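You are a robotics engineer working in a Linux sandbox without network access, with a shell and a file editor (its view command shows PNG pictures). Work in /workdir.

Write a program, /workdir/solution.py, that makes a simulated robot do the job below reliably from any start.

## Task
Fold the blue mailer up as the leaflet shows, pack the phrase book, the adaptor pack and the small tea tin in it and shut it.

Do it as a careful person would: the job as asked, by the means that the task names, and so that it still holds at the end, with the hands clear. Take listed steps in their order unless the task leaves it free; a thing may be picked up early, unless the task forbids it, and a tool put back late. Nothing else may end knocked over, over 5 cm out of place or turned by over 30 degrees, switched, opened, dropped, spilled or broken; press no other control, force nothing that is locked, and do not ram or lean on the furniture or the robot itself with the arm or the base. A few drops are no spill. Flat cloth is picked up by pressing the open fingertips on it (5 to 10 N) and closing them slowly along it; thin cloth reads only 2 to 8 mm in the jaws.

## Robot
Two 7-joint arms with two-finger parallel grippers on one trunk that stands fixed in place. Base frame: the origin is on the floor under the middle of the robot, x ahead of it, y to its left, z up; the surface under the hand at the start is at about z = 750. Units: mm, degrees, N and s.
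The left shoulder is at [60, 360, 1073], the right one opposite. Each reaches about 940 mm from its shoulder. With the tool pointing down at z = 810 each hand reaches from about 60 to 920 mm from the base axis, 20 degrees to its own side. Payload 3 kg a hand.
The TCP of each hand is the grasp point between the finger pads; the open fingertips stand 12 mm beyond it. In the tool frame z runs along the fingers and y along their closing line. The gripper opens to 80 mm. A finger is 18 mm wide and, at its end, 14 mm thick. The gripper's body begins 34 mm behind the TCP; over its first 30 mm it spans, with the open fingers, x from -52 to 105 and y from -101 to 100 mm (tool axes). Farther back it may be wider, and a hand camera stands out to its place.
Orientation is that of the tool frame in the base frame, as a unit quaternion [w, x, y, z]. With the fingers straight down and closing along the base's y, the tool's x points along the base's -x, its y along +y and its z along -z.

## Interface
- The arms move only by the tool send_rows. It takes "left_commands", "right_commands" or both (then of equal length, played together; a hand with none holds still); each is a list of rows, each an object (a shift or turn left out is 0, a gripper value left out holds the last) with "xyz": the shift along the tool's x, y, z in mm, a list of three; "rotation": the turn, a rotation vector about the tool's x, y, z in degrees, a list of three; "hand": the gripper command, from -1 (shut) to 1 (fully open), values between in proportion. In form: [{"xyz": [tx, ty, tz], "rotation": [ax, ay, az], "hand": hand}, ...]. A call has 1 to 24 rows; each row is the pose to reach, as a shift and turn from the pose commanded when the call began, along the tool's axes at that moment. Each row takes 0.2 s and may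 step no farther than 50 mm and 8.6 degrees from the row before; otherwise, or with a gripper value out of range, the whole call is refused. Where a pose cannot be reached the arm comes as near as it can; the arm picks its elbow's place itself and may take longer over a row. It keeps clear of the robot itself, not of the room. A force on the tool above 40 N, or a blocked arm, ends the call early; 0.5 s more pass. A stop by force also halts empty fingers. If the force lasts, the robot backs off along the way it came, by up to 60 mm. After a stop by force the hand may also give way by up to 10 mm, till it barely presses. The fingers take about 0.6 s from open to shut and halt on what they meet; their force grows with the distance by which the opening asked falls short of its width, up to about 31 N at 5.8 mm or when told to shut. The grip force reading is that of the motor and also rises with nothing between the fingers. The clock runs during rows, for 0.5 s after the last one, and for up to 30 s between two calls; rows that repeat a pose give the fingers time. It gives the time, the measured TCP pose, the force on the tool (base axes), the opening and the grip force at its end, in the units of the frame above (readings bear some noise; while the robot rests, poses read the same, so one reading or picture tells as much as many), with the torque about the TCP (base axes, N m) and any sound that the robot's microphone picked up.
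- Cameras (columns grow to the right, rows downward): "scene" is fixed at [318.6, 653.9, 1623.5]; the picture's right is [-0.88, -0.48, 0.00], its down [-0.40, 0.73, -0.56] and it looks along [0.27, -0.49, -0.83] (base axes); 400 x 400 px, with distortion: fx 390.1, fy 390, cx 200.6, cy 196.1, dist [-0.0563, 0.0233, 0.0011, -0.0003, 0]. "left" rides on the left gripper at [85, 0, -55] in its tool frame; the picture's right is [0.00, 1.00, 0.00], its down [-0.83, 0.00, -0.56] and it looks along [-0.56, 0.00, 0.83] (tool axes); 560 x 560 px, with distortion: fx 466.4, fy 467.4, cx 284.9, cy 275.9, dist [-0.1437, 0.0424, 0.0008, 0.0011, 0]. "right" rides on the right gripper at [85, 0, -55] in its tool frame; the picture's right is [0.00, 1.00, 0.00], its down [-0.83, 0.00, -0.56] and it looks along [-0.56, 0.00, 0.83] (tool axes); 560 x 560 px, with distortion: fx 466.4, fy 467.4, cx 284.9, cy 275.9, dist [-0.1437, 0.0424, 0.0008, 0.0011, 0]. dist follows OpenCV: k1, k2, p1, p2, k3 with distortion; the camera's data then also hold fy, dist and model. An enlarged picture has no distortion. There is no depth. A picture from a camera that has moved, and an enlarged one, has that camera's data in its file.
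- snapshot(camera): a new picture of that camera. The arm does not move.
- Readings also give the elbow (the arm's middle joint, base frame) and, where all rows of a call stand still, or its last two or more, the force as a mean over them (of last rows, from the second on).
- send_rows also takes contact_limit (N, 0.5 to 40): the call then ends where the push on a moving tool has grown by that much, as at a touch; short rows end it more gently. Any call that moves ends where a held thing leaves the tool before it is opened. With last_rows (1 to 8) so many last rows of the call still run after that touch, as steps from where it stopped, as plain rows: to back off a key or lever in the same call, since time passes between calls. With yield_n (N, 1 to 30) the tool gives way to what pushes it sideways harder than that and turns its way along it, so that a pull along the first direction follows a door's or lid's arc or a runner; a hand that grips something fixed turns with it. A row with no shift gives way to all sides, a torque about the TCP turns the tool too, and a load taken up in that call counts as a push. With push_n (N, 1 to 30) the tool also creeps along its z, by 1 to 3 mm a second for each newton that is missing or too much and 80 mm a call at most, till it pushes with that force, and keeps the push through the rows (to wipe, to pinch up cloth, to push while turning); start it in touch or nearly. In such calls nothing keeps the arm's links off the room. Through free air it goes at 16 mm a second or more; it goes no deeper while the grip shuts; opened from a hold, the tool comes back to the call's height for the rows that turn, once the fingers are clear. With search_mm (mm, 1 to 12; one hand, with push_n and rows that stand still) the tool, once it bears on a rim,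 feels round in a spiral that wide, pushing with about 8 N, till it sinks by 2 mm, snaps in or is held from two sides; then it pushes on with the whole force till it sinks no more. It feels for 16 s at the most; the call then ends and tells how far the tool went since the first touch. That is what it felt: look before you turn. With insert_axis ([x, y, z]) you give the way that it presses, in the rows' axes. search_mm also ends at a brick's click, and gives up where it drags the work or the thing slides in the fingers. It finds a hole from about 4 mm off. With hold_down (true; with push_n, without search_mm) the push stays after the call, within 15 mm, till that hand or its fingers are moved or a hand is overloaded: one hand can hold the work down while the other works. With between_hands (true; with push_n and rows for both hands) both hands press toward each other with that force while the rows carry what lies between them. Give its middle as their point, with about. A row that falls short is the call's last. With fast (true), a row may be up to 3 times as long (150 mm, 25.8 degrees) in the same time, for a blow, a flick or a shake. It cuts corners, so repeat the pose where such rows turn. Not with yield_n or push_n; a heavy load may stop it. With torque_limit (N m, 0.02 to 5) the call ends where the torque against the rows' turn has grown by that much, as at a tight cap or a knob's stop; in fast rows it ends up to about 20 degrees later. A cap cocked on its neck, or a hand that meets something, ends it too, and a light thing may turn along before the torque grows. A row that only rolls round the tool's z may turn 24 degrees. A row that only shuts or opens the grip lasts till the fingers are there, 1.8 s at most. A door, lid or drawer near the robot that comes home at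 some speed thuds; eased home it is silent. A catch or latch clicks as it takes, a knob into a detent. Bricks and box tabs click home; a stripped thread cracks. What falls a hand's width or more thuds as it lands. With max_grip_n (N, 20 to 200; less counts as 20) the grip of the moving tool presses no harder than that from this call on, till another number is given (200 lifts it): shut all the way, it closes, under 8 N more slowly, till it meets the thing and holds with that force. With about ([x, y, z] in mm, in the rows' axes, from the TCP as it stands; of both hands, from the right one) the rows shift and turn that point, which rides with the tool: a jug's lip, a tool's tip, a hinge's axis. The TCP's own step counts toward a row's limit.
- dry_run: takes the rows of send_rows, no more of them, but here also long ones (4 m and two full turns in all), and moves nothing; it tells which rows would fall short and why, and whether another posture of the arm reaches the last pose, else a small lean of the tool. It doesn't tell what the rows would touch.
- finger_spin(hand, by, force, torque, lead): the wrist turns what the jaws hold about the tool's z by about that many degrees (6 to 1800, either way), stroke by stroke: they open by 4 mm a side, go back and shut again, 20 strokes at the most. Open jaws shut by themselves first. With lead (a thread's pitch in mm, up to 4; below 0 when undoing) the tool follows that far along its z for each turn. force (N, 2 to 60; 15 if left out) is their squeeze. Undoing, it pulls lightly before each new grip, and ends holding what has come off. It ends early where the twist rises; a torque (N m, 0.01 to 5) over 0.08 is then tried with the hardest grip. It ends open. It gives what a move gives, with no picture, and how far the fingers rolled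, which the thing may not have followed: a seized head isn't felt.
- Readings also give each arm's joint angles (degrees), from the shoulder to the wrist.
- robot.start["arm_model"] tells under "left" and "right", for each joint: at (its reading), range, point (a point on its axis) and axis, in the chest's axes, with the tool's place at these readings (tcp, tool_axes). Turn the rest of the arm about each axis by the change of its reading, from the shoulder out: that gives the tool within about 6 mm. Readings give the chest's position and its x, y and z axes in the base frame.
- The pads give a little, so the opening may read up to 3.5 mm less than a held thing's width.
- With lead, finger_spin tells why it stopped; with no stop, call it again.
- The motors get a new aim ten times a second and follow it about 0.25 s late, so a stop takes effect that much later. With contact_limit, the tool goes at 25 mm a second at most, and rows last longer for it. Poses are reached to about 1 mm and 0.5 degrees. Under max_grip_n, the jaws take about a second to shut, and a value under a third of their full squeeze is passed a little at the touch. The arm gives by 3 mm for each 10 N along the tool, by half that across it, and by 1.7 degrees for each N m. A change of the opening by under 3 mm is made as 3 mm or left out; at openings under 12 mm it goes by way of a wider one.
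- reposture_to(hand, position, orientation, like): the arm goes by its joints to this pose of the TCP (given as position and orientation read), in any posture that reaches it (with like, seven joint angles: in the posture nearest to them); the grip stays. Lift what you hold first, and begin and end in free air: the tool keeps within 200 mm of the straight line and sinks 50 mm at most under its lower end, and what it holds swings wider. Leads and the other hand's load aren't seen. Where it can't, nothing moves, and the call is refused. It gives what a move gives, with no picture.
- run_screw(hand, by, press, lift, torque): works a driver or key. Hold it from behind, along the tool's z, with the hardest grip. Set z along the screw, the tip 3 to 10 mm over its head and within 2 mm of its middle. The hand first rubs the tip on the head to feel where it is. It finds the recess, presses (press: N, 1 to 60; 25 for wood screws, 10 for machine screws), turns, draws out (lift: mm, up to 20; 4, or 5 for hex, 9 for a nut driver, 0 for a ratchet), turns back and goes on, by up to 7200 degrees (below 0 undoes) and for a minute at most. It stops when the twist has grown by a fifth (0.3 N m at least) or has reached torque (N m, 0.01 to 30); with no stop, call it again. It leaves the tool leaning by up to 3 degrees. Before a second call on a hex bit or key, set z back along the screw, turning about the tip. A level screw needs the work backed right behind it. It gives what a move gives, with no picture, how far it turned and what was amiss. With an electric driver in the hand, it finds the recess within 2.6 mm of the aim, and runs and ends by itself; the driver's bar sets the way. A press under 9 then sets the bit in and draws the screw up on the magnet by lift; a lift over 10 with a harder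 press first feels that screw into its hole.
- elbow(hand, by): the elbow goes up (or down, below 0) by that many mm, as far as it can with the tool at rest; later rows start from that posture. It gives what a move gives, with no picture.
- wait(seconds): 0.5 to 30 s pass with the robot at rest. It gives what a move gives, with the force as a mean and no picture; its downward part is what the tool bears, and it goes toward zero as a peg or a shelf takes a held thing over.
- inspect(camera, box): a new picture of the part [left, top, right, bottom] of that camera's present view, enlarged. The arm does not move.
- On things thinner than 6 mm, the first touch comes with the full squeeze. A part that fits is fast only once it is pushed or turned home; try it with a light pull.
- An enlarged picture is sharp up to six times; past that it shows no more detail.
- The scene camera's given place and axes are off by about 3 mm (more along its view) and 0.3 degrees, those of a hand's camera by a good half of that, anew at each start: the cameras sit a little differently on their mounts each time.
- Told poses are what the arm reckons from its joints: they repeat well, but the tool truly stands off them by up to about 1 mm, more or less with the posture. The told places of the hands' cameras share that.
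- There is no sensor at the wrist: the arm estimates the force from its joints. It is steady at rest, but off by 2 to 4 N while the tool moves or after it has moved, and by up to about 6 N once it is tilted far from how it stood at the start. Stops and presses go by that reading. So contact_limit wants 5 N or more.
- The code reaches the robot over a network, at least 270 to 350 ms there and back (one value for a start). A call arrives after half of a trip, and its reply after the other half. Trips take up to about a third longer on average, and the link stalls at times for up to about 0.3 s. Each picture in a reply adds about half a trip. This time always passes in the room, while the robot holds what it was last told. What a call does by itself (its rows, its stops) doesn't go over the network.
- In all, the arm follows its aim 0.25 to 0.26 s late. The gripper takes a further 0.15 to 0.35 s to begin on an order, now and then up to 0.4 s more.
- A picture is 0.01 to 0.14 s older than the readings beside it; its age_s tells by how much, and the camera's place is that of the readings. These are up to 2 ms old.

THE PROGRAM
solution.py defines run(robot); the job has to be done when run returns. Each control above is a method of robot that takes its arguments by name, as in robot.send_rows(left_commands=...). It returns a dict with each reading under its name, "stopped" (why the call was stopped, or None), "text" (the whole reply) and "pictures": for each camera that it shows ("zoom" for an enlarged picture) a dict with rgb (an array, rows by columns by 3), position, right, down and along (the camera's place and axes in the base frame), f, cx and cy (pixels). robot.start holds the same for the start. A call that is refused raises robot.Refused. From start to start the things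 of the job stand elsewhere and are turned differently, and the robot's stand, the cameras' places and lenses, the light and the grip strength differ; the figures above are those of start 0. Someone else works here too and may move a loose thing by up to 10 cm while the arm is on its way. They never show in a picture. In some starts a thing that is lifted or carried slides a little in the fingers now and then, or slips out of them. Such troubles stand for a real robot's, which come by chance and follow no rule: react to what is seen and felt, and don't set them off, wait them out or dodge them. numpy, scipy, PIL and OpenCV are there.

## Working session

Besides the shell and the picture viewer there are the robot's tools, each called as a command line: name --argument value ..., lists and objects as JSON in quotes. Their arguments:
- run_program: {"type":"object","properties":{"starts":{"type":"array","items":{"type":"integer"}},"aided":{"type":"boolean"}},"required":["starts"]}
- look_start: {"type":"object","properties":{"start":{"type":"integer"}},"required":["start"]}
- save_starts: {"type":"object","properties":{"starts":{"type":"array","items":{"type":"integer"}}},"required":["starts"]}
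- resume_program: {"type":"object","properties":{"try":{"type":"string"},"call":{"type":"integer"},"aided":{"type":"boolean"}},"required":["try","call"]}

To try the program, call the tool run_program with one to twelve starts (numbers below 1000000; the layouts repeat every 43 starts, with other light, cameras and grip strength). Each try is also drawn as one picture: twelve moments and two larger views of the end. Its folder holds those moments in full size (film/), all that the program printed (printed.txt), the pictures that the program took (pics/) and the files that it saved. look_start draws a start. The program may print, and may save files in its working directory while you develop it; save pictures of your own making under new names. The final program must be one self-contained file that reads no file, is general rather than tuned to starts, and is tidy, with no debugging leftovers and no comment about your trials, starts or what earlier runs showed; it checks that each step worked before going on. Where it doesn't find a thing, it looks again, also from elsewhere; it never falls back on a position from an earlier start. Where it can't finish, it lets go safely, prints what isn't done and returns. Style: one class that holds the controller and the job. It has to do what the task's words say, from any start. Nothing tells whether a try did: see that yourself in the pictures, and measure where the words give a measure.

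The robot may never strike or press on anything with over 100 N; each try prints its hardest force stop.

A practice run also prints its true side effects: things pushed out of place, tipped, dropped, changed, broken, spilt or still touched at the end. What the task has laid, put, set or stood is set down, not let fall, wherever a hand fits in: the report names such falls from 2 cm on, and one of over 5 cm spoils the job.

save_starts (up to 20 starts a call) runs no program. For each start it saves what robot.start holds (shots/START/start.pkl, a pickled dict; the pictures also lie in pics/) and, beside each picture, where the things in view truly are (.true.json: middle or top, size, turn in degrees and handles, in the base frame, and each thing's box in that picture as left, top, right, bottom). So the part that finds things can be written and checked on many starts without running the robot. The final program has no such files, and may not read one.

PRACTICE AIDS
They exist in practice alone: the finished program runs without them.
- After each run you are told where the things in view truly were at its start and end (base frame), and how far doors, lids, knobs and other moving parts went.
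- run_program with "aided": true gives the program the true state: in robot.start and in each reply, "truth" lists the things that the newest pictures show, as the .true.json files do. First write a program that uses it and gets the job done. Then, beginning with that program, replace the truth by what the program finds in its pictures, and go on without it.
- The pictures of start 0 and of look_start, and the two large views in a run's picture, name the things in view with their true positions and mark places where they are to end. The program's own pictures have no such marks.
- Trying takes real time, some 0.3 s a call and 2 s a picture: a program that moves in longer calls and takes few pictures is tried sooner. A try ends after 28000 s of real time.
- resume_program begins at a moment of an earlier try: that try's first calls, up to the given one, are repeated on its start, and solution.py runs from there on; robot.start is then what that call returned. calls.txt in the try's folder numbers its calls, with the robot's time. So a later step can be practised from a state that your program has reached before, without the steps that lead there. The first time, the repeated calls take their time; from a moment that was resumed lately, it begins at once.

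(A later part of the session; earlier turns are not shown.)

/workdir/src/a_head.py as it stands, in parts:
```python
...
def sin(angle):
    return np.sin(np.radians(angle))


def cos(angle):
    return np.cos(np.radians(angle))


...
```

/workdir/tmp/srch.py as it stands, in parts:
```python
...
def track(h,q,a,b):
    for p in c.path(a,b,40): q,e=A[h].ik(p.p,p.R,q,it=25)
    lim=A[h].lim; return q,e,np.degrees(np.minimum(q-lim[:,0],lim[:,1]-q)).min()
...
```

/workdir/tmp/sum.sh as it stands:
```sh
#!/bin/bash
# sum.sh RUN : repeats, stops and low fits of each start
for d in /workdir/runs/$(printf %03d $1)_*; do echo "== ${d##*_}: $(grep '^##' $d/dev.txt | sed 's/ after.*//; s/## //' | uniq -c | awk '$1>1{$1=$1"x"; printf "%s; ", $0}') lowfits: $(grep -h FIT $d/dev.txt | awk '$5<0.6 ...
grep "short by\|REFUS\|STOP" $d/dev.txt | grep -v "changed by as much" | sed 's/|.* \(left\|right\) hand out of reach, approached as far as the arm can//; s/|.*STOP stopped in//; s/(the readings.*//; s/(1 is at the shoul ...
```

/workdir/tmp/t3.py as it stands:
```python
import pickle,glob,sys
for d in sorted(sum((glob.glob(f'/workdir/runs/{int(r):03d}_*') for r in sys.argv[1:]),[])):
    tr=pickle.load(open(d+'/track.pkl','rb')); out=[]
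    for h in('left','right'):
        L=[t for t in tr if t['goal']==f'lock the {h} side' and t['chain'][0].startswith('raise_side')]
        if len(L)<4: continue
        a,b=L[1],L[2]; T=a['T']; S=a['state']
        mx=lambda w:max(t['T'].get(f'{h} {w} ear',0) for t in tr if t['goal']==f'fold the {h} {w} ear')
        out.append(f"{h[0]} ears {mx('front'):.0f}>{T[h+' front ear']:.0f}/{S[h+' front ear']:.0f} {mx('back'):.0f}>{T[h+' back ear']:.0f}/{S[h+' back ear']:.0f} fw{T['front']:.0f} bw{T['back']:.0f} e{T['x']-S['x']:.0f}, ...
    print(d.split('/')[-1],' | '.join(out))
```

run_program --starts '[4,13,25,5,7,8,9,11,12,14]' --aided true

```text
start 4: the program ran to its end; ended at 970 s after 451 calls; force stops 1, the hardest at 40 N; side effects: none; picture: runs/094_start4/film.png
truly, at the start (base frame, mm): blue mailer middle [571.0, 254.0, 751.0], turned -128.0 degrees; phrase book middle [611.0, -235.0, 762.0], turned 60.0 degrees; blue mailer inside top [574.0, 252.0, 753.0], turned -128.0 degrees; adaptor pack middle [691.0, -287.0, 763.0], turned 53.0 degrees; small tea tin middle [760.0, -332.0, 762.0], turned 57.0 degrees; blue mailer right outer wall middle [495.0, 158.0, 751.0], turned to -0.0 degrees (shut 90.0, open 0.0); blue mailer back wall middle [638.0, 201.0, 751.0], turned to -0.0 degrees (shut 90.0, open 0.0); blue mailer right back ear middle [566.0, 112.0, 751.0], turned to 0.0 degrees (shut 90.0, open 0.0); blue mailer right wall top middle [475.0, 133.0, 751.0], turned to 0.0 degrees (shut 90.0, open 0.0); blue mailer front wall middle [504.0, 307.0, 751.0], turned to 0.0 degrees (shut 90.0, open 0.0); blue mailer right front ear middle [434.0, 216.0, 751.0], turned to -0.0 degrees (shut 90.0, open 0.0); blue mailer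 right inner wall middle [456.0, 108.0, 751.0], turned to 0.0 degrees (shut 90.0, open 0.0); blue mailer lid middle [704.0, 150.0, 751.0], turned to -0.0 degrees (shut 90.0, open 0.0); blue mailer right lid wing middle [641.0, 68.0, 751.0], turned to 0.0 degrees (shut 90.0, open 0.0); blue mailer left outer wall middle [647.0, 351.0, 751.0], turned to -0.0 degrees (shut 90.0, open 0.0); blue mailer left back ear middle [708.0, 293.0, 751.0], turned to 0.0 degrees (shut 90.0, open 0.0)
truly, at the end (base frame, mm): blue mailer middle [465.0, 212.0, 751.0], turned -82.0 degrees; gift tray middle [676.0, -277.0, 754.0], turned 57.0 degrees; blue mailer left wall top middle [452.0, 301.0, 809.0], turned to 92.8 degrees (shut 90.0, open 0.0); blue mailer right wall top middle [478.0, 122.0, 810.0], turned to 87.8 degrees (shut 90.0, open 0.0); blue mailer left outer wall middle [451.0, 304.0, 781.0], turned to 89.5 degrees (shut 90.0, open 0.0); blue mailer right outer wall middle [479.0, 119.0, 781.0], turned to 89.5 degrees (shut 90.0, open 0.0); blue mailer left inner wall middle [452.0, 297.0, 781.0], turned to 86.4 degrees (shut 90.0, open 0.0); blue mailer left lid wing middle [454.0, 292.0, 786.0], turned to 92.9 degrees (shut 90.0, open 0.0); blue mailer right inner wall middle [478.0, 126.0, 781.0], turned to 91.5 degrees (shut 90.0, open 0.0); blue mailer right lid wing middle [478.0, 131.0, 786.0], turned to 91.3 degrees (shut 90.0, open 0.0)
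truly, parts that move: blue mailer right outer wall turns from 90 (shut) to 0 (open) degrees: -0 at the start, -0 to 90.4 on the way, 89.5 at the end; blue mailer back wall turns from 90 (shut) to 0 (open) degrees: -0 at the start, -0 to 144.1 on the way, 91 at the end; blue mailer right back ear turns from 90 (shut) to 0 (open) degrees: 0 at the start, -18 to 151.3 on the way, 89.5 at the end; blue mailer right wall top turns from 90 (shut) to 0 (open) degrees: 0 at the start, 0 to 98.7 on the way, 87.8 at the end; blue mailer front wall turns from 90 (shut) to 0 (open) degrees: 0 at the start, 0 to 143.8 on the way, 89.3 at the end; blue mailer right front ear turns from 90 (shut) to 0 (open) degrees: -0 at the start, -16.4 to 153 on the way, 89.5 at the end; blue mailer right inner wall turns from 90 (shut) to 0 (open) degrees: 0 at the start, -1.4 to 99.6 on the way, 91.5 at the end; blue mailer lid turns from 90 (shut) to 0 (open) degrees: -0 at the start, -66.1 to 91.4 on the way, 91.4 at the end
lift the front wall: stopped in row 5 (left hand): the force on the tool passed its limit at 40 N (the readings are from after the stop); the commanded pose is now the measured one
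The mailer is folded, packed and shut.
calls 451 time 970.2

start 13: the program ran to its end; ended at 945 s after 436 calls; force stops 0; side effects: none; picture: runs/094_start13/film.png
truly, at the start (base frame, mm): blue mailer middle [545.0, 197.0, 751.0], turned -113.0 degrees; phrase book middle [683.0, -274.0, 762.0], turned -134.0 degrees; blue mailer inside top [549.0, 195.0, 753.0], turned -113.0 degrees; adaptor pack middle [618.0, -203.0, 763.0], turned -141.0 degrees; small tea tin middle [563.0, -143.0, 762.0], turned -137.0 degrees; blue mailer front wall middle [466.0, 230.0, 751.0], turned to 0.0 degrees (shut 90.0, open 0.0); blue mailer left front ear middle [512.0, 335.0, 751.0], turned to -0.0 degrees (shut 90.0, open 0.0); blue mailer left outer wall middle [592.0, 310.0, 751.0], turned to -0.0 degrees (shut 90.0, open 0.0); blue mailer left wall top middle [605.0, 340.0, 751.0], turned to 0.0 degrees (shut 90.0, open 0.0); gift tray middle [630.0, -216.0, 754.0], turned -137.0 degrees; blue mailer back wall middle [624.0, 164.0, 751.0], turned to -0.0 degrees (shut 90.0, open 0.0); blue mailer left inner wall middle [617.0, 369.0, 751.0], turned to 0.0 degrees (shut 90.0, open 0.0); blue mailer left back ear middle [667.0, 270.0, 751.0], turned to 0.0 degrees (shut 90.0, open 0.0); blue mailer right front ear middle [423.0, 123.0, 751.0], turned to -0.0 degrees (shut 90.0, open 0.0); blue mailer right outer wall middle [498.0, 84.0, 751.0], turned to -0.0 degrees (shut 90.0, open 0.0); blue mailer right wall top middle [485.0, 54.0, 751.0], turned to 0.0 degrees (shut 90.0, open 0.0)
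truly, at the end (base frame, mm): blue mailer middle [453.0, 209.0, 751.0], turned -80.0 degrees; gift tray middle [632.0, -222.0, 754.0], turned -137.0 degrees; blue mailer right wall top middle [469.0, 120.0, 810.0], turned to 88.4 degrees (shut 90.0, open 0.0); blue mailer left wall top middle [438.0, 298.0, 809.0], turned to 93.4 degrees (shut 90.0, open 0.0); blue mailer right outer wall middle [469.0, 117.0, 781.0], turned to 89.5 degrees (shut 90.0, open 0.0); blue mailer left outer wall middle [438.0, 301.0, 781.0], turned to 89.5 degrees (shut 90.0, open 0.0); blue mailer right inner wall middle [468.0, 124.0, 781.0], turned to 90.9 degrees (shut 90.0, open 0.0); blue mailer left inner wall middle [439.0, 294.0, 781.0], turned to 85.9 degrees (shut 90.0, open 0.0); blue mailer right lid wing middle [468.0, 129.0, 786.0], turned to 92.1 degrees (shut 90.0, open 0.0); blue mailer left lid wing middle [440.0, 289.0, 786.0], turned to 92.8 degrees (shut 90.0, open 0.0)
truly, parts that move: blue mailer front wall turns from 90 (shut) to 0 (open) degrees: 0 at the start, 0 to 143.7 on the way, 89.3 at the end; blue mailer left front ear turns from 90 (shut) to 0 (open) degrees: -0 at the start, -16 to 155.5 on the way, 89.5 at the end; blue mailer left outer wall turns from 90 (shut) to 0 (open) degrees: -0 at the start, -0.3 to 90.4 on the way, 89.5 at the end; blue mailer left wall top turns from 90 (shut) to 0 (open) degrees: 0 at the start, 0 to 97.9 on the way, 93.4 at the end; blue mailer back wall turns from 90 (shut) to 0 (open) degrees: -0 at the start, -0 to 144.1 on the way, 90.9 at the end; blue mailer left inner wall turns from 90 (shut) to 0 (open) degrees: 0 at the start, -1.3 to 104.9 on the way, 85.9 at the end; blue mailer left back ear turns from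 90 (shut) to 0 (open) degrees: 0 at the start, -17.9 to 149.7 on the way, 89.5 at the end; blue mailer right front ear turns from 90 (shut) to 0 (open) degrees: -0 at the start, -16 to 152.4 on the way, 89.5 at the end
The mailer is folded, packed and shut.
calls 436 time 945.1

start 25: the program ran to its end; ended at 917 s after 447 calls; force stops 1, the hardest at 40 N; side effects: none; picture: runs/094_start25/film.png
truly, at the start (base frame, mm): blue mailer middle [461.0, 116.0, 751.0], turned 27.0 degrees; phrase book middle [449.0, -221.0, 762.0], turned 59.0 degrees; blue mailer inside top [459.0, 120.0, 753.0], turned 27.0 degrees; adaptor pack middle [529.0, -275.0, 763.0], turned 52.0 degrees; small tea tin middle [597.0, -321.0, 762.0], turned 56.0 degrees; leaflet middle [787.0, 275.0, 883.0], turned -76.0 degrees; gift tray middle [514.0, -265.0, 754.0], turned 56.0 degrees; blue mailer right wall top middle [598.0, 187.0, 751.0], turned to 0.0 degrees (shut 90.0, open 0.0); blue mailer right inner wall middle [627.0, 202.0, 751.0], turned to 0.0 degrees (shut 90.0, open 0.0); blue mailer right outer wall middle [570.0, 173.0, 751.0], turned to -0.0 degrees (shut 90.0, open 0.0); blue mailer right front ear middle [602.0, 94.0, 751.0], turned to -0.0 degrees (shut 90.0, open 0.0); blue mailer right back ear middle [524.0, 244.0, 751.0], turned to 0.0 degrees (shut 90.0, open 0.0); blue mailer front wall middle [500.0, 40.0, 751.0], turned to 0.0 degrees (shut 90.0, open 0.0); blue mailer back wall middle [421.0, 192.0, 751.0], turned to -0.0 degrees (shut 90.0, open 0.0); blue mailer right lid wing middle [474.0, 315.0, 751.0], turned to 0.0 degrees (shut 90.0, open 0.0); blue mailer lid middle [383.0, 266.0, 751.0], turned to -0.0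 degrees (shut 90.0, open 0.0)
truly, at the end (base frame, mm): blue mailer middle [427.0, 205.0, 751.0], turned -75.0 degrees; gift tray middle [514.0, -265.0, 754.0], turned 56.0 degrees; blue mailer right wall top middle [450.0, 118.0, 810.0], turned to 88.4 degrees (shut 90.0, open 0.0); blue mailer left wall top middle [404.0, 292.0, 810.0], turned to 90.3 degrees (shut 90.0, open 0.0); blue mailer right outer wall middle [451.0, 115.0, 781.0], turned to 89.5 degrees (shut 90.0, open 0.0); blue mailer right inner wall middle [449.0, 122.0, 781.0], turned to 90.9 degrees (shut 90.0, open 0.0); blue mailer right lid wing middle [448.0, 127.0, 786.0], turned to 91.9 degrees (shut 90.0, open 0.0); blue mailer left outer wall middle [403.0, 296.0, 781.0], turned to 89.5 degrees (shut 90.0, open 0.0); blue mailer left inner wall middle [405.0, 289.0, 781.0], turned to 89.0 degrees (shut 90.0, open 0.0); blue mailer left lid wing middle [407.0, 282.0, 786.0], turned to 96.1 degrees (shut 90.0, open 0.0); blue mailer lid middle [427.0, 205.0, 807.0], turned to 91.3 degrees (shut 90.0, open 0.0)
truly, parts that move: blue mailer right wall top turns from 90 (shut) to 0 (open) degrees: 0 at the start, 0 to 98.1 on the way, 88.4 at the end; blue mailer right inner wall turns from 90 (shut) to 0 (open) degrees: 0 at the start, 0 to 102 on the way, 90.9 at the end; blue mailer right outer wall turns from 90 (shut) to 0 (open) degrees: -0 at the start, -0 to 90.4 on the way, 89.5 at the end; blue mailer right front ear turns from 90 (shut) to 0 (open) degrees: -0 at the start, -14 to 153.9 on the way, 89.5 at the end; blue mailer right back ear turns from 90 (shut) to 0 (open) degrees: 0 at the start, -17.4 to 150.7 on the way, 89.5 at the end; blue mailer front wall turns from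 90 (shut) to 0 (open) degrees: 0 at the start, 0 to 143.1 on the way, 89.3 at the end; blue mailer back wall turns from 90 (shut) to 0 (open) degrees: -0 at the start, -0 to 143.9 on the way, 91.1 at the end; blue mailer right lid wing turns from 90 (shut) to 0 (open) degrees: 0 at the start, -9 to 155.1 on the way, 91.9 at the end
lock the left side: stopped in row 1 (left hand): the force on the tool passed its limit at 40 N (the readings are from after the stop); the commanded pose is now the measured one
fold the tuck: a pose is out of reach
The mailer is folded, packed and shut.
calls 447 time 916.7

start 5: the program ran to its end; ended at 946 s after 429 calls; force stops 0; side effects: none; picture: runs/094_start5/film.png
truly, at the start (base frame, mm): blue mailer middle [385.0, 141.0, 751.0], turned -94.0 degrees; phrase book middle [621.0, -161.0, 762.0], turned -13.0 degrees; blue mailer inside top [389.0, 141.0, 753.0], turned -94.0 degrees; adaptor pack middle [594.0, -253.0, 763.0], turned -20.0 degrees; small tea tin middle [571.0, -332.0, 762.0], turned -16.0 degrees; leaflet middle [814.0, 247.0, 883.0], turned -89.0 degrees; blue mailer tuck flap middle [634.0, 125.0, 751.0], turned to -0.0 degrees (shut 90.0, open 0.0); blue mailer lid middle [554.0, 130.0, 751.0], turned to -0.0 degrees (shut 90.0, open 0.0); blue mailer left lid wing middle [561.0, 233.0, 751.0], turned to 0.0 degrees (shut 90.0, open 0.0); gift tray middle [599.0, -236.0, 754.0], turned -16.0 degrees; blue mailer right lid wing middle [548.0, 27.0, 751.0], turned to 0.0 degrees (shut 90.0, open 0.0); blue mailer back wall middle [470.0, 135.0, 751.0], turned to -0.0 degrees (shut 90.0, open 0.0); blue mailer left back ear middle [476.0, 250.0, 751.0], turned to 0.0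 degrees (shut 90.0, open 0.0); yellow plug middle [853.0, -25.0, 762.0], turned 89.0 degrees; blue mailer right back ear middle [461.0, 21.0, 751.0], turned to 0.0 degrees (shut 90.0, open 0.0); blue plug middle [887.0, -55.0, 761.0], turned 2.0 degrees
truly, at the end (base frame, mm): blue mailer middle [463.0, 207.0, 751.0], turned -81.0 degrees; gift tray middle [599.0, -236.0, 754.0], turned -16.0 degrees; blue mailer right wall top middle [477.0, 118.0, 809.0], turned to 90.7 degrees (shut 90.0, open 0.0); blue mailer left wall top middle [448.0, 297.0, 809.0], turned to 90.6 degrees (shut 90.0, open 0.0); blue mailer right outer wall middle [477.0, 115.0, 781.0], turned to 89.5 degrees (shut 90.0, open 0.0); blue mailer left outer wall middle [448.0, 300.0, 781.0], turned to 89.5 degrees (shut 90.0, open 0.0); blue mailer right inner wall middle [476.0, 122.0, 781.0], turned to 88.6 degrees (shut 90.0, open 0.0); blue mailer right lid wing middle [476.0, 127.0, 786.0], turned to 92.5 degrees (shut 90.0, open 0.0); blue mailer left inner wall middle [449.0, 293.0, 781.0], turned to 88.7 degrees (shut 90.0, open 0.0); blue mailer left lid wing middle [451.0, 287.0, 786.0], turned to 94.5 degrees (shut 90.0, open 0.0)
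truly, parts that move: blue mailer tuck flap turns from 90 (shut) to 0 (open) degrees: -0 at the start, -33.4 to 122.6 on the way, 88.1 at the end; blue mailer lid turns from 90 (shut) to 0 (open) degrees: -0 at the start, -65.1 to 91.5 on the way, 91.5 at the end; blue mailer left lid wing turns from 90 (shut) to 0 (open) degrees: 0 at the start, 0 to 159.5 on the way, 94.5 at the end; blue mailer right lid wing turns from 90 (shut) to 0 (open) degrees: 0 at the start, -9.3 to 156.5 on the way, 92.5 at the end; blue mailer back wall turns from 90 (shut) to 0 (open) degrees: -0 at the start, -0 to 144.6 on the way, 90.9 at the end; blue mailer left back ear turns from 90 (shut) to 0 (open) degrees: 0 at the start, -19.2 to 151 on the way, 89.5 at the end; blue mailer right back ear turns from 90 (shut) to 0 (open) degrees: 0 at the start, -19.2 to 150.7 on the way, 89.5 at the end; blue mailer right inner wall turns from 90 (shut) to 0 (open) degrees: 0 at the start, 0 to 99.5 on the way, 88.6 at the end
The mailer is folded, packed and shut.
calls 429 time 945.7

start 7: the program ran to its end; ended at 978 s after 449 calls; force stops 0; side effects: none; picture: runs/094_start7/film.png
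truly, at the start (base frame, mm): blue mailer middle [548.0, 37.0, 751.0], turned -94.0 degrees; phrase book middle [650.0, -237.0, 762.0], turned 75.0 degrees; blue mailer inside top [552.0, 37.0, 753.0], turned -94.0 degrees; adaptor pack middle [742.0, -267.0, 763.0], turned 68.0 degrees; small tea tin middle [819.0, -292.0, 762.0], turned 72.0 degrees; blue mailer left outer wall middle [557.0, 159.0, 751.0], turned to -0.0 degrees (shut 90.0, open 0.0); blue mailer left wall top middle [559.0, 192.0, 751.0], turned to 0.0 degrees (shut 90.0, open 0.0); blue mailer left back ear middle [640.0, 146.0, 751.0], turned to 0.0 degrees (shut 90.0, open 0.0); blue mailer left front ear middle [472.0, 158.0, 751.0], turned to -0.0 degrees (shut 90.0, open 0.0); blue mailer back wall middle [634.0, 31.0, 751.0], turned to -0.0 degrees (shut 90.0, open 0.0); blue mailer left inner wall middle [561.0, 223.0, 751.0], turned to 0.0 degrees (shut 90.0, open 0.0); blue mailer front wall middle [463.0, 43.0, 751.0], turned to -0.0 degrees (shut 90.0, open 0.0); gift tray middle [724.0, -261.0, 754.0], turned 72.0 degrees; blue mailer right inner wall middle [535.0, -149.0, 751.0], turned to 0.0 degrees (shut 90.0, open 0.0); blue mailer left lid wing middle [725.0, 128.0, 751.0], turned to 0.0 degrees (shut 90.0, open 0.0); blue mailer lid middle [717.0, 25.0, 751.0], turned to -0.0 degrees (shut 90.0, open 0.0)
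truly, at the end (base frame, mm): blue mailer middle [535.0, 200.0, 751.0], turned -84.0 degrees; blue mailer right wall top middle [545.0, 111.0, 810.0], turned to 85.8 degrees (shut 90.0, open 0.0); blue mailer left wall top middle [525.0, 290.0, 810.0], turned to 89.6 degrees (shut 90.0, open 0.0); blue mailer right outer wall middle [545.0, 107.0, 781.0], turned to 89.5 degrees (shut 90.0, open 0.0); gift tray middle [724.0, -261.0, 754.0], turned 72.0 degrees; blue mailer right inner wall middle [544.0, 114.0, 782.0], turned to 93.4 degrees (shut 90.0, open 0.0); blue mailer right lid wing middle [544.0, 120.0, 786.0], turned to 93.2 degrees (shut 90.0, open 0.0); blue mailer left outer wall middle [525.0, 293.0, 781.0], turned to 89.5 degrees (shut 90.0, open 0.0); blue mailer left inner wall middle [525.0, 286.0, 781.0], turned to 89.7 degrees (shut 90.0, open 0.0); blue mailer left lid wing middle [527.0, 280.0, 786.0], turned to 93.9 degrees (shut 90.0, open 0.0)
truly, parts that move: blue mailer left outer wall turns from 90 (shut) to 0 (open) degrees: -0 at the start, -1.8 to 90.4 on the way, 89.5 at the end; blue mailer left wall top turns from 90 (shut) to 0 (open) degrees: 0 at the start, 0 to 95.4 on the way, 89.6 at the end; blue mailer left back ear turns from 90 (shut) to 0 (open) degrees: 0 at the start, -14.9 to 148.5 on the way, 89.5 at the end; blue mailer left front ear turns from 90 (shut) to 0 (open) degrees: -0 at the start, -17.6 to 155.2 on the way, 89.5 at the end; blue mailer back wall turns from 90 (shut) to 0 (open) degrees: -0 at the start, -0 to 143.2 on the way, 90.9 at the end; blue mailer left inner wall turns from 90 (shut) to 0 (open) degrees: 0 at the start, 0 to 103.4 on the way, 89.7 at the end; blue mailer front wall turns from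 90 (shut) to 0 (open) degrees: -0 at the start, -0 to 144.2 on the way, 89.3 at the end; blue mailer right inner wall turns from 90 (shut) to 0 (open) degrees: 0 at the start, -0.3 to 109.9 on the way, 93.4 at the end
The mailer is folded, packed and shut.
calls 449 time 977.6

start 8: the program ran to its end; ended at 898 s after 417 calls; force stops 0; side effects: none; picture: runs/094_start8/film.png
truly, at the start (base frame, mm): blue mailer middle [566.0, 33.0, 751.0], turned -47.0 degrees; phrase book middle [640.0, -384.0, 762.0], turned 171.0 degrees; blue mailer inside top [569.0, 36.0, 753.0], turned -47.0 degrees; adaptor pack middle [660.0, -290.0, 763.0], turned 164.0 degrees; small tea tin middle [678.0, -210.0, 762.0], turned 168.0 degrees; blue mailer left back ear middle [550.0, 175.0, 751.0], turned to 0.0 degrees (shut 90.0, open 0.0); blue mailer back wall middle [629.0, 91.0, 751.0], turned to -0.0 degrees (shut 90.0, open 0.0); blue mailer left outer wall middle [483.0, 123.0, 751.0], turned to -0.0 degrees (shut 90.0, open 0.0); blue mailer left wall top middle [461.0, 147.0, 751.0], turned to -0.0 degrees (shut 90.0, open 0.0); blue mailer left lid wing middle [621.0, 225.0, 751.0], turned to 0.0 degrees (shut 90.0, open 0.0); blue mailer lid middle [690.0, 148.0, 751.0], turned to -0.0 degrees (shut 90.0, open 0.0); blue mailer left inner wall middle [439.0, 170.0, 751.0], turned to 0.0 degrees (shut 90.0, open 0.0); blue mailer left front ear middle [426.0, 60.0, 751.0], turned to -0.0 degrees (shut 90.0, open 0.0); blue mailer front wall middle [503.0, -25.0, 751.0], turned to 0.0 degrees (shut 90.0, open 0.0); blue mailer right back ear middle [706.0, 6.0, 751.0], turned to 0.0 degrees (shut 90.0, open 0.0); blue mailer right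 outer wall middle [649.0, -57.0, 751.0], turned to -0.0 degrees (shut 90.0, open 0.0)
truly, at the end (base frame, mm): blue mailer middle [508.0, 204.0, 751.0], turned -80.0 degrees; gift tray middle [656.0, -308.0, 754.0], turned 168.0 degrees; blue mailer right wall top middle [524.0, 115.0, 810.0], turned to 88.5 degrees (shut 90.0, open 0.0); blue mailer left wall top middle [493.0, 293.0, 809.0], turned to 91.1 degrees (shut 90.0, open 0.0); blue mailer right outer wall middle [524.0, 111.0, 781.0], turned to 89.5 degrees (shut 90.0, open 0.0); blue mailer left outer wall middle [492.0, 296.0, 781.0], turned to 89.5 degrees (shut 90.0, open 0.0); blue mailer right inner wall middle [523.0, 118.0, 781.0], turned to 90.8 degrees (shut 90.0, open 0.0); blue mailer right lid wing middle [523.0, 123.0, 786.0], turned to 90.4 degrees (shut 90.0, open 0.0); blue mailer left inner wall middle [494.0, 289.0, 781.0], turned to 88.2 degrees (shut 90.0, open 0.0); blue mailer left lid wing middle [495.0, 282.0, 786.0], turned to 96.3 degrees (shut 90.0, open 0.0)
truly, parts that move: blue mailer left back ear turns from 90 (shut) to 0 (open) degrees: 0 at the start, -14.5 to 149.7 on the way, 89.5 at the end; blue mailer back wall turns from 90 (shut) to 0 (open) degrees: -0 at the start, -0 to 143 on the way, 90.9 at the end; blue mailer left outer wall turns from 90 (shut) to 0 (open) degrees: -0 at the start, -0.2 to 90.4 on the way, 89.5 at the end; blue mailer left wall top turns from 90 (shut) to 0 (open) degrees: -0 at the start, -0 to 98 on the way, 91.1 at the end; blue mailer left lid wing turns from 90 (shut) to 0 (open) degrees: 0 at the start, 0 to 162.2 on the way, 96.3 at the end; blue mailer lid turns from 90 (shut) to 0 (open) degrees: -0 at the start, -66.3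 to 91.5 on the way, 91.5 at the end; blue mailer left inner wall turns from 90 (shut) to 0 (open) degrees: 0 at the start, 0 to 109.7 on the way, 88.2 at the end; blue mailer left front ear turns from 90 (shut) to 0 (open) degrees: -0 at the start, -17.1 to 153.3 on the way, 89.5 at the end
The mailer is folded, packed and shut.
calls 417 time 898.2

start 9: the program ran to its end; ended at 931 s after 442 calls; force stops 0; side effects: none; picture: runs/094_start9/film.png
truly, at the start (base frame, mm): blue mailer middle [545.0, 54.0, 751.0], turned -33.0 degrees; phrase book middle [600.0, -215.0, 762.0], turned 17.0 degrees; blue mailer inside top [548.0, 57.0, 753.0], turned -33.0 degrees; adaptor pack middle [624.0, -308.0, 763.0], turned 10.0 degrees; small tea tin middle [645.0, -387.0, 762.0], turned 14.0 degrees; gift tray middle [620.0, -290.0, 754.0], turned 14.0 degrees; blue mailer back wall middle [592.0, 126.0, 751.0], turned to -0.0 degrees (shut 90.0, open 0.0); blue mailer lid middle [637.0, 196.0, 751.0], turned to -0.0 degrees (shut 90.0, open 0.0); blue mailer left lid wing middle [551.0, 253.0, 751.0], turned to 0.0 degrees (shut 90.0, open 0.0); blue mailer left back ear middle [495.0, 187.0, 751.0], turned to 0.0 degrees (shut 90.0, open 0.0); blue mailer right lid wing middle [725.0, 141.0, 751.0], turned to 0.0 degrees (shut 90.0, open 0.0); blue mailer right back ear middle [688.0, 62.0, 751.0], turned to 0.0 degrees (shut 90.0, open 0.0); blue mailer tuck flap middle [681.0, 263.0, 751.0], turned to -0.0 degrees (shut 90.0, open 0.0); blue mailer left outer wall middle [442.0, 120.0, 751.0], turned to -0.0 degrees (shut 90.0, open 0.0); blue mailer right front ear middle [596.0, -79.0, 751.0], turned to -0.0 degrees (shut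 90.0, open 0.0); blue mailer right outer wall middle [648.0, -13.0, 751.0], turned to -0.0 degrees (shut 90.0, open 0.0)
truly, at the end (base frame, mm): blue mailer middle [468.0, 206.0, 751.0], turned -81.0 degrees; gift tray middle [620.0, -290.0, 754.0], turned 14.0 degrees; blue mailer right wall top middle [482.0, 117.0, 810.0], turned to 88.4 degrees (shut 90.0, open 0.0); blue mailer left wall top middle [453.0, 295.0, 809.0], turned to 90.6 degrees (shut 90.0, open 0.0); blue mailer right outer wall middle [482.0, 113.0, 781.0], turned to 89.5 degrees (shut 90.0, open 0.0); blue mailer left outer wall middle [453.0, 298.0, 781.0], turned to 89.5 degrees (shut 90.0, open 0.0); blue mailer right inner wall middle [481.0, 120.0, 781.0], turned to 90.8 degrees (shut 90.0, open 0.0); blue mailer right lid wing middle [481.0, 126.0, 786.0], turned to 94.2 degrees (shut 90.0, open 0.0); blue mailer left inner wall middle [454.0, 291.0, 781.0], turned to 88.7 degrees (shut 90.0, open 0.0); blue mailer left lid wing middle [455.0, 286.0, 786.0], turned to 91.6 degrees (shut 90.0, open 0.0)
truly, parts that move: blue mailer back wall turns from 90 (shut) to 0 (open) degrees: -0 at the start, -0 to 143.8 on the way, 91.2 at the end; blue mailer lid turns from 90 (shut) to 0 (open) degrees: -0 at the start, -66.2 to 91.3 on the way, 91.3 at the end; blue mailer left lid wing turns from 90 (shut) to 0 (open) degrees: 0 at the start, 0 to 154.9 on the way, 91.6 at the end; blue mailer left back ear turns from 90 (shut) to 0 (open) degrees: 0 at the start, -17.2 to 149.6 on the way, 89.5 at the end; blue mailer right lid wing turns from 90 (shut) to 0 (open) degrees: 0 at the start, -8.9 to 159.6 on the way, 94.2 at the end; blue mailer right back ear turns from 90 (shut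) to 0 (open) degrees: 0 at the start, -17.2 to 150.1 on the way, 89.5 at the end; blue mailer tuck flap turns from 90 (shut) to 0 (open) degrees: -0 at the start, -35.6 to 123.5 on the way, 88.3 at the end; blue mailer left outer wall turns from 90 (shut) to 0 (open) degrees: -0 at the start, -0.2 to 90.4 on the way, 89.5 at the end
pack the phrase book: the phrase book is not in the jaws
The mailer is folded, packed and shut.
calls 442 time 930.4

start 11: the program ran to its end; ended at 957 s after 432 calls; force stops 0; side effects: none; picture: runs/094_start11/film.png
truly, at the start (base frame, mm): blue mailer middle [445.0, 70.0, 751.0], turned -114.0 degrees; phrase book middle [506.0, -318.0, 762.0], turned 114.0 degrees; blue mailer inside top [449.0, 68.0, 753.0], turned -114.0 degrees; adaptor pack middle [596.0, -285.0, 763.0], turned 107.0 degrees; small tea tin middle [673.0, -256.0, 762.0], turned 111.0 degrees; blue mailer left back ear middle [568.0, 140.0, 751.0], turned to 0.0 degrees (shut 90.0, open 0.0); blue mailer left outer wall middle [495.0, 182.0, 751.0], turned to -0.0 degrees (shut 90.0, open 0.0); blue mailer back wall middle [523.0, 35.0, 751.0], turned to -0.0 degrees (shut 90.0, open 0.0); blue mailer left wall top middle [508.0, 211.0, 751.0], turned to 0.0 degrees (shut 90.0, open 0.0); blue mailer left lid wing middle [643.0, 95.0, 751.0], turned to 0.0 degrees (shut 90.0, open 0.0); blue mailer left inner wall middle [521.0, 240.0, 751.0], turned to 0.0 degrees (shut 90.0, open 0.0); blue mailer lid middle [600.0, 1.0, 751.0], turned to -0.0 degrees (shut 90.0, open 0.0); blue mailer left front ear middle [415.0, 209.0, 751.0], turned to -0.0 degrees (shut 90.0, open 0.0); gift tray middle [579.0, -291.0, 754.0],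 turned 111.0 degrees; blue mailer front wall middle [367.0, 104.0, 751.0], turned to 0.0 degrees (shut 90.0, open 0.0); blue mailer right back ear middle [475.0, -70.0, 751.0], turned to 0.0 degrees (shut 90.0, open 0.0)
truly, at the end (base frame, mm): blue mailer middle [444.0, 210.0, 751.0], turned -81.0 degrees; gift tray middle [579.0, -291.0, 754.0], turned 111.0 degrees; blue mailer left wall top middle [430.0, 299.0, 809.0], turned to 92.4 degrees (shut 90.0, open 0.0); blue mailer right wall top middle [458.0, 121.0, 810.0], turned to 87.2 degrees (shut 90.0, open 0.0); blue mailer left outer wall middle [429.0, 302.0, 781.0], turned to 89.5 degrees (shut 90.0, open 0.0); blue mailer right outer wall middle [459.0, 117.0, 781.0], turned to 89.5 degrees (shut 90.0, open 0.0); blue mailer left inner wall middle [430.0, 295.0, 781.0], turned to 86.9 degrees (shut 90.0, open 0.0); blue mailer right inner wall middle [458.0, 124.0, 781.0], turned to 92.0 degrees (shut 90.0, open 0.0); blue mailer left lid wing middle [432.0, 289.0, 786.0], turned to 95.4 degrees (shut 90.0, open 0.0); blue mailer right lid wing middle [458.0, 130.0, 786.0], turned to 92.8 degrees (shut 90.0, open 0.0)
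truly, parts that move: blue mailer left back ear turns from 90 (shut) to 0 (open) degrees: 0 at the start, -18 to 151 on the way, 89.5 at the end; blue mailer left outer wall turns from 90 (shut) to 0 (open) degrees: -0 at the start, -0.4 to 90.4 on the way, 89.5 at the end; blue mailer back wall turns from 90 (shut) to 0 (open) degrees: -0 at the start, -0 to 144.1 on the way, 90.9 at the end; blue mailer left wall top turns from 90 (shut) to 0 (open) degrees: 0 at the start, 0 to 99.2 on the way, 92.4 at the end; blue mailer left lid wing turns from 90 (shut) to 0 (open) degrees: 0 at the start, 0 to 160.2 on the way, 95.4 at the end; blue mailer left inner wall turns from 90 (shut) to 0 (open) degrees: 0 at the start, 0 to 101.6 on the way, 86.9 at the end; blue mailer lid turns from 90 (shut) to 0 (open) degrees: -0 at the start, -65.5 to 91.5 on the way, 91.5 at the end; blue mailer left front ear turns from 90 (shut) to 0 (open) degrees: -0 at the start, -18.6 to 153.9 on the way, 89.5 at the end
The mailer is folded, packed and shut.
calls 432 time 957.2

start 12: the program ran to its end; ended at 923 s after 429 calls; force stops 0; side effects: none; picture: runs/094_start12/film.png
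truly, at the start (base frame, mm): blue mailer middle [433.0, 8.0, 751.0], turned -74.0 degrees; phrase book middle [461.0, -296.0, 762.0], turned 118.0 degrees; blue mailer inside top [437.0, 9.0, 753.0], turned -74.0 degrees; adaptor pack middle [548.0, -256.0, 763.0], turned 111.0 degrees; small tea tin middle [622.0, -222.0, 762.0], turned 115.0 degrees; leaflet middle [803.0, 187.0, 883.0], turned -86.0 degrees; blue mailer tuck flap middle [674.0, 75.0, 751.0], turned to -0.0 degrees (shut 90.0, open 0.0); blue mailer lid middle [597.0, 53.0, 751.0], turned to -0.0 degrees (shut 90.0, open 0.0); blue mailer right lid wing middle [625.0, -46.0, 751.0], turned to 0.0 degrees (shut 90.0, open 0.0); blue mailer left lid wing middle [570.0, 153.0, 751.0], turned to 0.0 degrees (shut 90.0, open 0.0); blue mailer back wall middle [516.0, 31.0, 751.0], turned to -0.0 degrees (shut 90.0, open 0.0); blue mailer right back ear middle [545.0, -80.0, 751.0], turned to 0.0 degrees (shut 90.0, open 0.0); yellow plug middle [853.0, -75.0, 762.0], turned 89.0 degrees; blue mailer left back ear middle [484.0, 141.0, 751.0], turned to 0.0 degrees (shut 90.0, open 0.0); gift tray middle [531.0, -263.0, 754.0], turned 115.0 degrees; blue plug middle [887.0, -105.0, 761.0], turned 2.0 degrees
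truly, at the end (base frame, mm): blue mailer middle [447.0, 204.0, 751.0], turned -82.0 degrees; gift tray middle [531.0, -263.0, 754.0], turned 115.0 degrees; blue mailer right wall top middle [460.0, 115.0, 810.0], turned to 87.8 degrees (shut 90.0, open 0.0); blue mailer left wall top middle [434.0, 293.0, 809.0], turned to 91.3 degrees (shut 90.0, open 0.0); blue mailer right outer wall middle [461.0, 112.0, 781.0], turned to 89.5 degrees (shut 90.0, open 0.0); blue mailer right inner wall middle [460.0, 119.0, 781.0], turned to 91.5 degrees (shut 90.0, open 0.0); blue mailer right lid wing middle [460.0, 124.0, 786.0], turned to 93.8 degrees (shut 90.0, open 0.0); blue mailer left outer wall middle [434.0, 297.0, 781.0], turned to 89.5 degrees (shut 90.0, open 0.0); blue mailer left inner wall middle [435.0, 290.0, 781.0], turned to 88.0 degrees (shut 90.0, open 0.0); blue mailer left lid wing middle [436.0, 284.0, 786.0], turned to 94.4 degrees (shut 90.0, open 0.0); blue mailer lid middle [448.0, 204.0, 807.0], turned to 91.4 degrees (shut 90.0, open 0.0)
truly, parts that move: blue mailer tuck flap turns from 90 (shut) to 0 (open) degrees: -0 at the start, -34.7 to 122.2 on the way, 88.1 at the end; blue mailer lid turns from 90 (shut) to 0 (open) degrees: -0 at the start, -64.6 to 91.4 on the way, 91.4 at the end; blue mailer right lid wing turns from 90 (shut) to 0 (open) degrees: 0 at the start, -9.2 to 158.5 on the way, 93.8 at the end; blue mailer left lid wing turns from 90 (shut) to 0 (open) degrees: 0 at the start, 0 to 158.8 on the way, 94.4 at the end; blue mailer back wall turns from 90 (shut) to 0 (open) degrees: -0 at the start, -0 to 144.1 on the way, 91 at the end; blue mailer right back ear turns from 90 (shut) to 0 (open) degrees: 0 at the start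, -17.9 to 149.2 on the way, 89.5 at the end; blue mailer left back ear turns from 90 (shut) to 0 (open) degrees: 0 at the start, -17.9 to 149.4 on the way, 89.5 at the end; blue mailer right inner wall turns from 90 (shut) to 0 (open) degrees: 0 at the start, -1.4 to 108.8 on the way, 91.5 at the end
The mailer is folded, packed and shut.
calls 429 time 923.1

start 14: the program ran to its end; ended at 931 s after 432 calls; force stops 0; side effects: none; picture: runs/094_start14/film.png
truly, at the start (base frame, mm): blue mailer middle [523.0, 108.0, 751.0], turned -104.0 degrees; phrase book middle [633.0, -156.0, 762.0], turned 21.0 degrees; blue mailer inside top [527.0, 107.0, 753.0], turned -104.0 degrees; adaptor pack middle [664.0, -248.0, 763.0], turned 14.0 degrees; small tea tin middle [690.0, -325.0, 762.0], turned 18.0 degrees; blue mailer left outer wall middle [552.0, 227.0, 751.0], turned to -0.0 degrees (shut 90.0, open 0.0); blue mailer left wall top middle [560.0, 259.0, 751.0], turned to 0.0 degrees (shut 90.0, open 0.0); blue mailer left back ear middle [632.0, 200.0, 751.0], turned to 0.0 degrees (shut 90.0, open 0.0); blue mailer left front ear middle [469.0, 240.0, 751.0], turned to -0.0 degrees (shut 90.0, open 0.0); blue mailer back wall middle [607.0, 88.0, 751.0], turned to -0.0 degrees (shut 90.0, open 0.0); blue mailer front wall middle [441.0, 129.0, 751.0], turned to 0.0 degrees (shut 90.0, open 0.0); blue mailer left inner wall middle [568.0, 290.0, 751.0], turned to 0.0 degrees (shut 90.0, open 0.0); blue mailer left lid wing middle [713.0, 168.0, 751.0], turned to 0.0 degrees (shut 90.0, open 0.0); blue mailer lid middle [688.0, 68.0, 751.0], turned to -0.0 degrees (shut 90.0, open 0.0); blue mailer right outer wall middle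 [494.0, -11.0, 751.0], turned to -0.0 degrees (shut 90.0, open 0.0); blue mailer right back ear middle [578.0, -23.0, 751.0], turned to 0.0 degrees (shut 90.0, open 0.0)
truly, at the end (base frame, mm): blue mailer middle [466.0, 208.0, 751.0], turned -82.0 degrees; gift tray middle [658.0, -230.0, 754.0], turned 18.0 degrees; blue mailer right wall top middle [479.0, 118.0, 810.0], turned to 87.8 degrees (shut 90.0, open 0.0); blue mailer left wall top middle [453.0, 297.0, 809.0], turned to 93.0 degrees (shut 90.0, open 0.0); blue mailer right outer wall middle [479.0, 115.0, 781.0], turned to 89.5 degrees (shut 90.0, open 0.0); blue mailer left outer wall middle [452.0, 300.0, 781.0], turned to 89.5 degrees (shut 90.0, open 0.0); blue mailer right inner wall middle [478.0, 122.0, 781.0], turned to 91.5 degrees (shut 90.0, open 0.0); blue mailer right lid wing middle [478.0, 127.0, 786.0], turned to 90.1 degrees (shut 90.0, open 0.0); blue mailer left inner wall middle [453.0, 293.0, 781.0], turned to 86.2 degrees (shut 90.0, open 0.0); blue mailer left lid wing middle [454.0, 289.0, 786.0], turned to 90.8 degrees (shut 90.0, open 0.0)
truly, parts that move: blue mailer left outer wall turns from 90 (shut) to 0 (open) degrees: -0 at the start, -7 to 90.4 on the way, 89.5 at the end; blue mailer left wall top turns from 90 (shut) to 0 (open) degrees: 0 at the start, 0 to 98.2 on the way, 93 at the end; blue mailer left back ear turns from 90 (shut) to 0 (open) degrees: 0 at the start, -19.8 to 151.4 on the way, 89.5 at the end; blue mailer left front ear turns from 90 (shut) to 0 (open) degrees: -0 at the start, -15.1 to 153.7 on the way, 89.5 at the end; blue mailer back wall turns from 90 (shut) to 0 (open) degrees: -0 at the start, -0 to 144.8 on the way, 91.1 at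 the end; blue mailer front wall turns from 90 (shut) to 0 (open) degrees: 0 at the start, 0 to 143.6 on the way, 89.3 at the end; blue mailer left inner wall turns from 90 (shut) to 0 (open) degrees: 0 at the start, 0 to 99.5 on the way, 86.2 at the end; blue mailer left lid wing turns from 90 (shut) to 0 (open) degrees: 0 at the start, 0 to 155.4 on the way, 90.8 at the end
The mailer is folded, packed and shut.
calls 432 time 930.9
```

```bash
cd /workdir
cat > tmp/end.py <<'E'
"""end.py RUN: true end state of each start (aided dev runs)"""
import pickle,glob,sys,numpy as np
for d in sorted(glob.glob(f'/workdir/runs/{int(sys.argv[1]):03d}_*')):
    tr=pickle.load(open(d+'/track.pkl','rb')); T=tr[-1]['T']; out=[]
    for n in ('phrase book','adaptor pack','small tea tin'):
        last=None
        for a,b in zip(tr,tr[1:]):
            if b['T'].get(n)!=a['T'].get(n): last=b['T']
        c=np.array(last[n]['centre'])-(last['x'],last['y'],750); a=np.radians(last['yaw'])
        out.append('%.0f,%.0f,%.0f t%s'%(c[0]*np.cos(a)+c[1]*np.sin(a),-c[0]*np.sin(a)+c[1]*np.cos(a),c[2],last[n].get('tilt')))
    print(d.split('_')[-1],' '.join(f'{k}={T[k]:.0f}' for k in('lid','tuck','front','back')),'|',' | '.join(out))
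E
python tmp/end.py 94; N=3 W=150 tmp/sum.sh 94; python tmp/t3.py 94
```

```text
start11 lid=92 tuck=88 front=89 back=91 | 35,-5,11 t0 | -33,-6,12 t0 | 27,-4,27 t0
start12 lid=91 tuck=88 front=89 back=91 | 36,-6,11 t0 | -32,-11,12 t0 | 29,-6,27 t0
start13 lid=92 tuck=88 front=89 back=91 | 35,-8,11 t0 | -33,-6,12 t0 | 31,-5,27 t0
start14 lid=91 tuck=88 front=89 back=91 | 38,-6,11 t0 | -33,-7,12 t0 | 30,-6,27 t0
start25 lid=91 tuck=88 front=89 back=91 | 34,-5,11 t0 | -33,-5,12 t0 | 29,-4,27 t0
start4 lid=91 tuck=88 front=89 back=91 | 35,-4,11 t0 | -32,-8,12 t0 | 29,-3,27 t0
start5 lid=92 tuck=88 front=89 back=91 | 33,-6,11 t0 | -33,-7,12 t0 | 29,-6,27 t0
start7 lid=92 tuck=88 front=89 back=91 | 35,-10,11 t0 | -33,-9,12 t0 | 27,-6,27 t0
start8 lid=92 tuck=88 front=89 back=91 | 34,-6,11 t0 | -33,-8,12 t0 | 28,-7,27 t0
start9 lid=91 tuck=88 front=89 back=91 | 33,-7,11 t0 | -35,-7,12 t0 | 30,-6,27 t0
== start11: 4x bring the blank to the work place;  lowfits: 369:0.32 
415 923s shut:1158<step:1498  R10 e1,-1,2 F-2,-1,4 w30.1 g2  row 10 (right hand): the held thing left the tool; the commanded pose is now the measured
== start12: 4x bring the blank to the work place;  lowfits: 
317 686s travel:292<look:561  L8 e36,-30,-12 F3,-1,-1 w57.4 g0 rF2,-0,5 : row 5 (row 5: joint 5, 6 at its end ; short by 6.0 mm and 3.0 degrees)
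410 889s shut:1158<step:1498  lF1,-2,4 R10 e-1,-0,3 F1,0,2 w30.7 g3  row 10 (right hand): the held thing left the tool; the commanded pose is now the 
412 892s shut:1158<step:1498  lF1,-1,4 R10 e-0,4,14 F0,0,2 w30.7 g4  row 6 (right hand): the held thing left the tool; the commanded pose is now the m
== start13: 4x bring the blank to the work place;  lowfits: 385:0.31 385:0.18 
420 914s shut:1158<step:1498  R10 e0,9,22 F-1,-1,4 w30.4 g2  row 3 (right hand): the held thing left the tool; the commanded pose is now the measured 
== start14: 4x bring the blank to the work place;  lowfits: 188:0.50 188:0.51 188:0.52 188:0.62 
== start25: 3x bring the blank to the work place; 2x lock the left side;  lowfits: 
194 409s grip:309<lock_side:1008  L1 e2,1,6 F-2,-2,1 w17.9 g31 rF1,5,-0  row 1 (left hand): the force on the tool passed its limit at 40 N 
329 680s roll_tuck:1078<step:1498  L24 e-2,-2,4 F-1,1,2 w2.2 g45 rF0,2,5 : row 24 (row 24: the arm would meet the other arm; short by 4.0 mm and 1.0 d
== start4: 4x bring the blank to the work place; 2x lift the front wall;  lowfits: 401:0.30 
57 132s lift_edge:785<lift_front:793  R5 e1,-4,-0 F1,2,2 w64.0 g0  row 5 (left hand): the force on the tool passed its limit at 40 N 
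220 485s lock_side:1007<step:1498  L8 e3,1,2 F0,1,-1 w21.0 g18  row 8 (left hand): the held thing left the tool; the commanded pose is now the measure
== start5: 4x bring the blank to the work place;  lowfits: 
== start7: 4x bring the blank to the work place;  lowfits: 
== start8: 3x bring the blank to the work place;  lowfits: 286:0.50 286:0.50 286:0.50 286:0.53 288:0.60 288:0.60 288:0.60 288:0.64 
401 867s shut:1158<step:1498  R10 e0,0,2 F-1,-1,2 w29.8 g2  row 10 (right hand): the held thing left the tool; the commanded pose is now the measured 
== start9: 3x bring the blank to the work place; 2x pack the phrase book;  lowfits: 391:0.11 391:0.33 
324 682s stow:1272<pack:1307  R13 e123,60,-2 F-1,-1,-1 w42.6 g0  row 6 (right hand): the held thing left the tool; the commanded pose is now the measu
094_start11 l ears 154>90/89 151>89/89 fw86 bw90 e-0,3 -> 90/38 | r ears 155>91/91 149>87/87 fw89 bw89 e-2,1 -> 82/45
094_start12 l ears 155>91/90 149>88/88 fw86 bw90 e1,2 -> 87/42 | r ears 153>89/90 149>88/88 fw89 bw89 e0,-0 -> 82/46
094_start13 l ears 156>91/90 150>88/88 fw85 bw90 e0,3 -> 86/44 | r ears 152>90/90 149>88/88 fw89 bw88 e-1,1 -> 81/48
094_start14 l ears 154>90/86 151>89/87 fw85 bw90 e-2,10 -> 90/43 | r ears 153>90/91 150>86/86 fw89 bw89 e-2,-0 -> 82/45
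094_start25 l ears 153>89/88 149>87/87 fw85 bw90 e-1,3 -> 89/40 | r ears 154>90/91 151>87/86 fw89 bw89 e0,-1 -> 80/49
094_start4 l ears 154>90/90 150>88/88 fw86 bw89 e-1,2 -> 83/48 | r ears 153>90/90 151>84/84 fw89 bw88 e-3,1 -> 83/46
094_start5 l ears 152>89/88 151>89/88 fw85 bw90 e-2,3 -> 80/53 | r ears 152>89/90 151>87/87 fw89 bw89 e-2,0 -> 76/55
094_start7 l ears 155>91/90 148>87/86 fw86 bw90 e1,0 -> 85/42 | r ears 153>90/89 147>86/85 fw89 bw88 e-0,0 -> 83/45
094_start8 l ears 153>90/89 150>88/88 fw86 bw90 e-1,2 -> 88/41 | r ears 154>90/91 147>86/87 fw89 bw88 e-1,-0 -> 83/45
094_start9 l ears 152>89/89 150>88/89 fw86 bw90 e-1,2 -> 86/44 | r ears 152>89/90 150>87/88 fw89 bw88 e-3,0 -> 83/44
```

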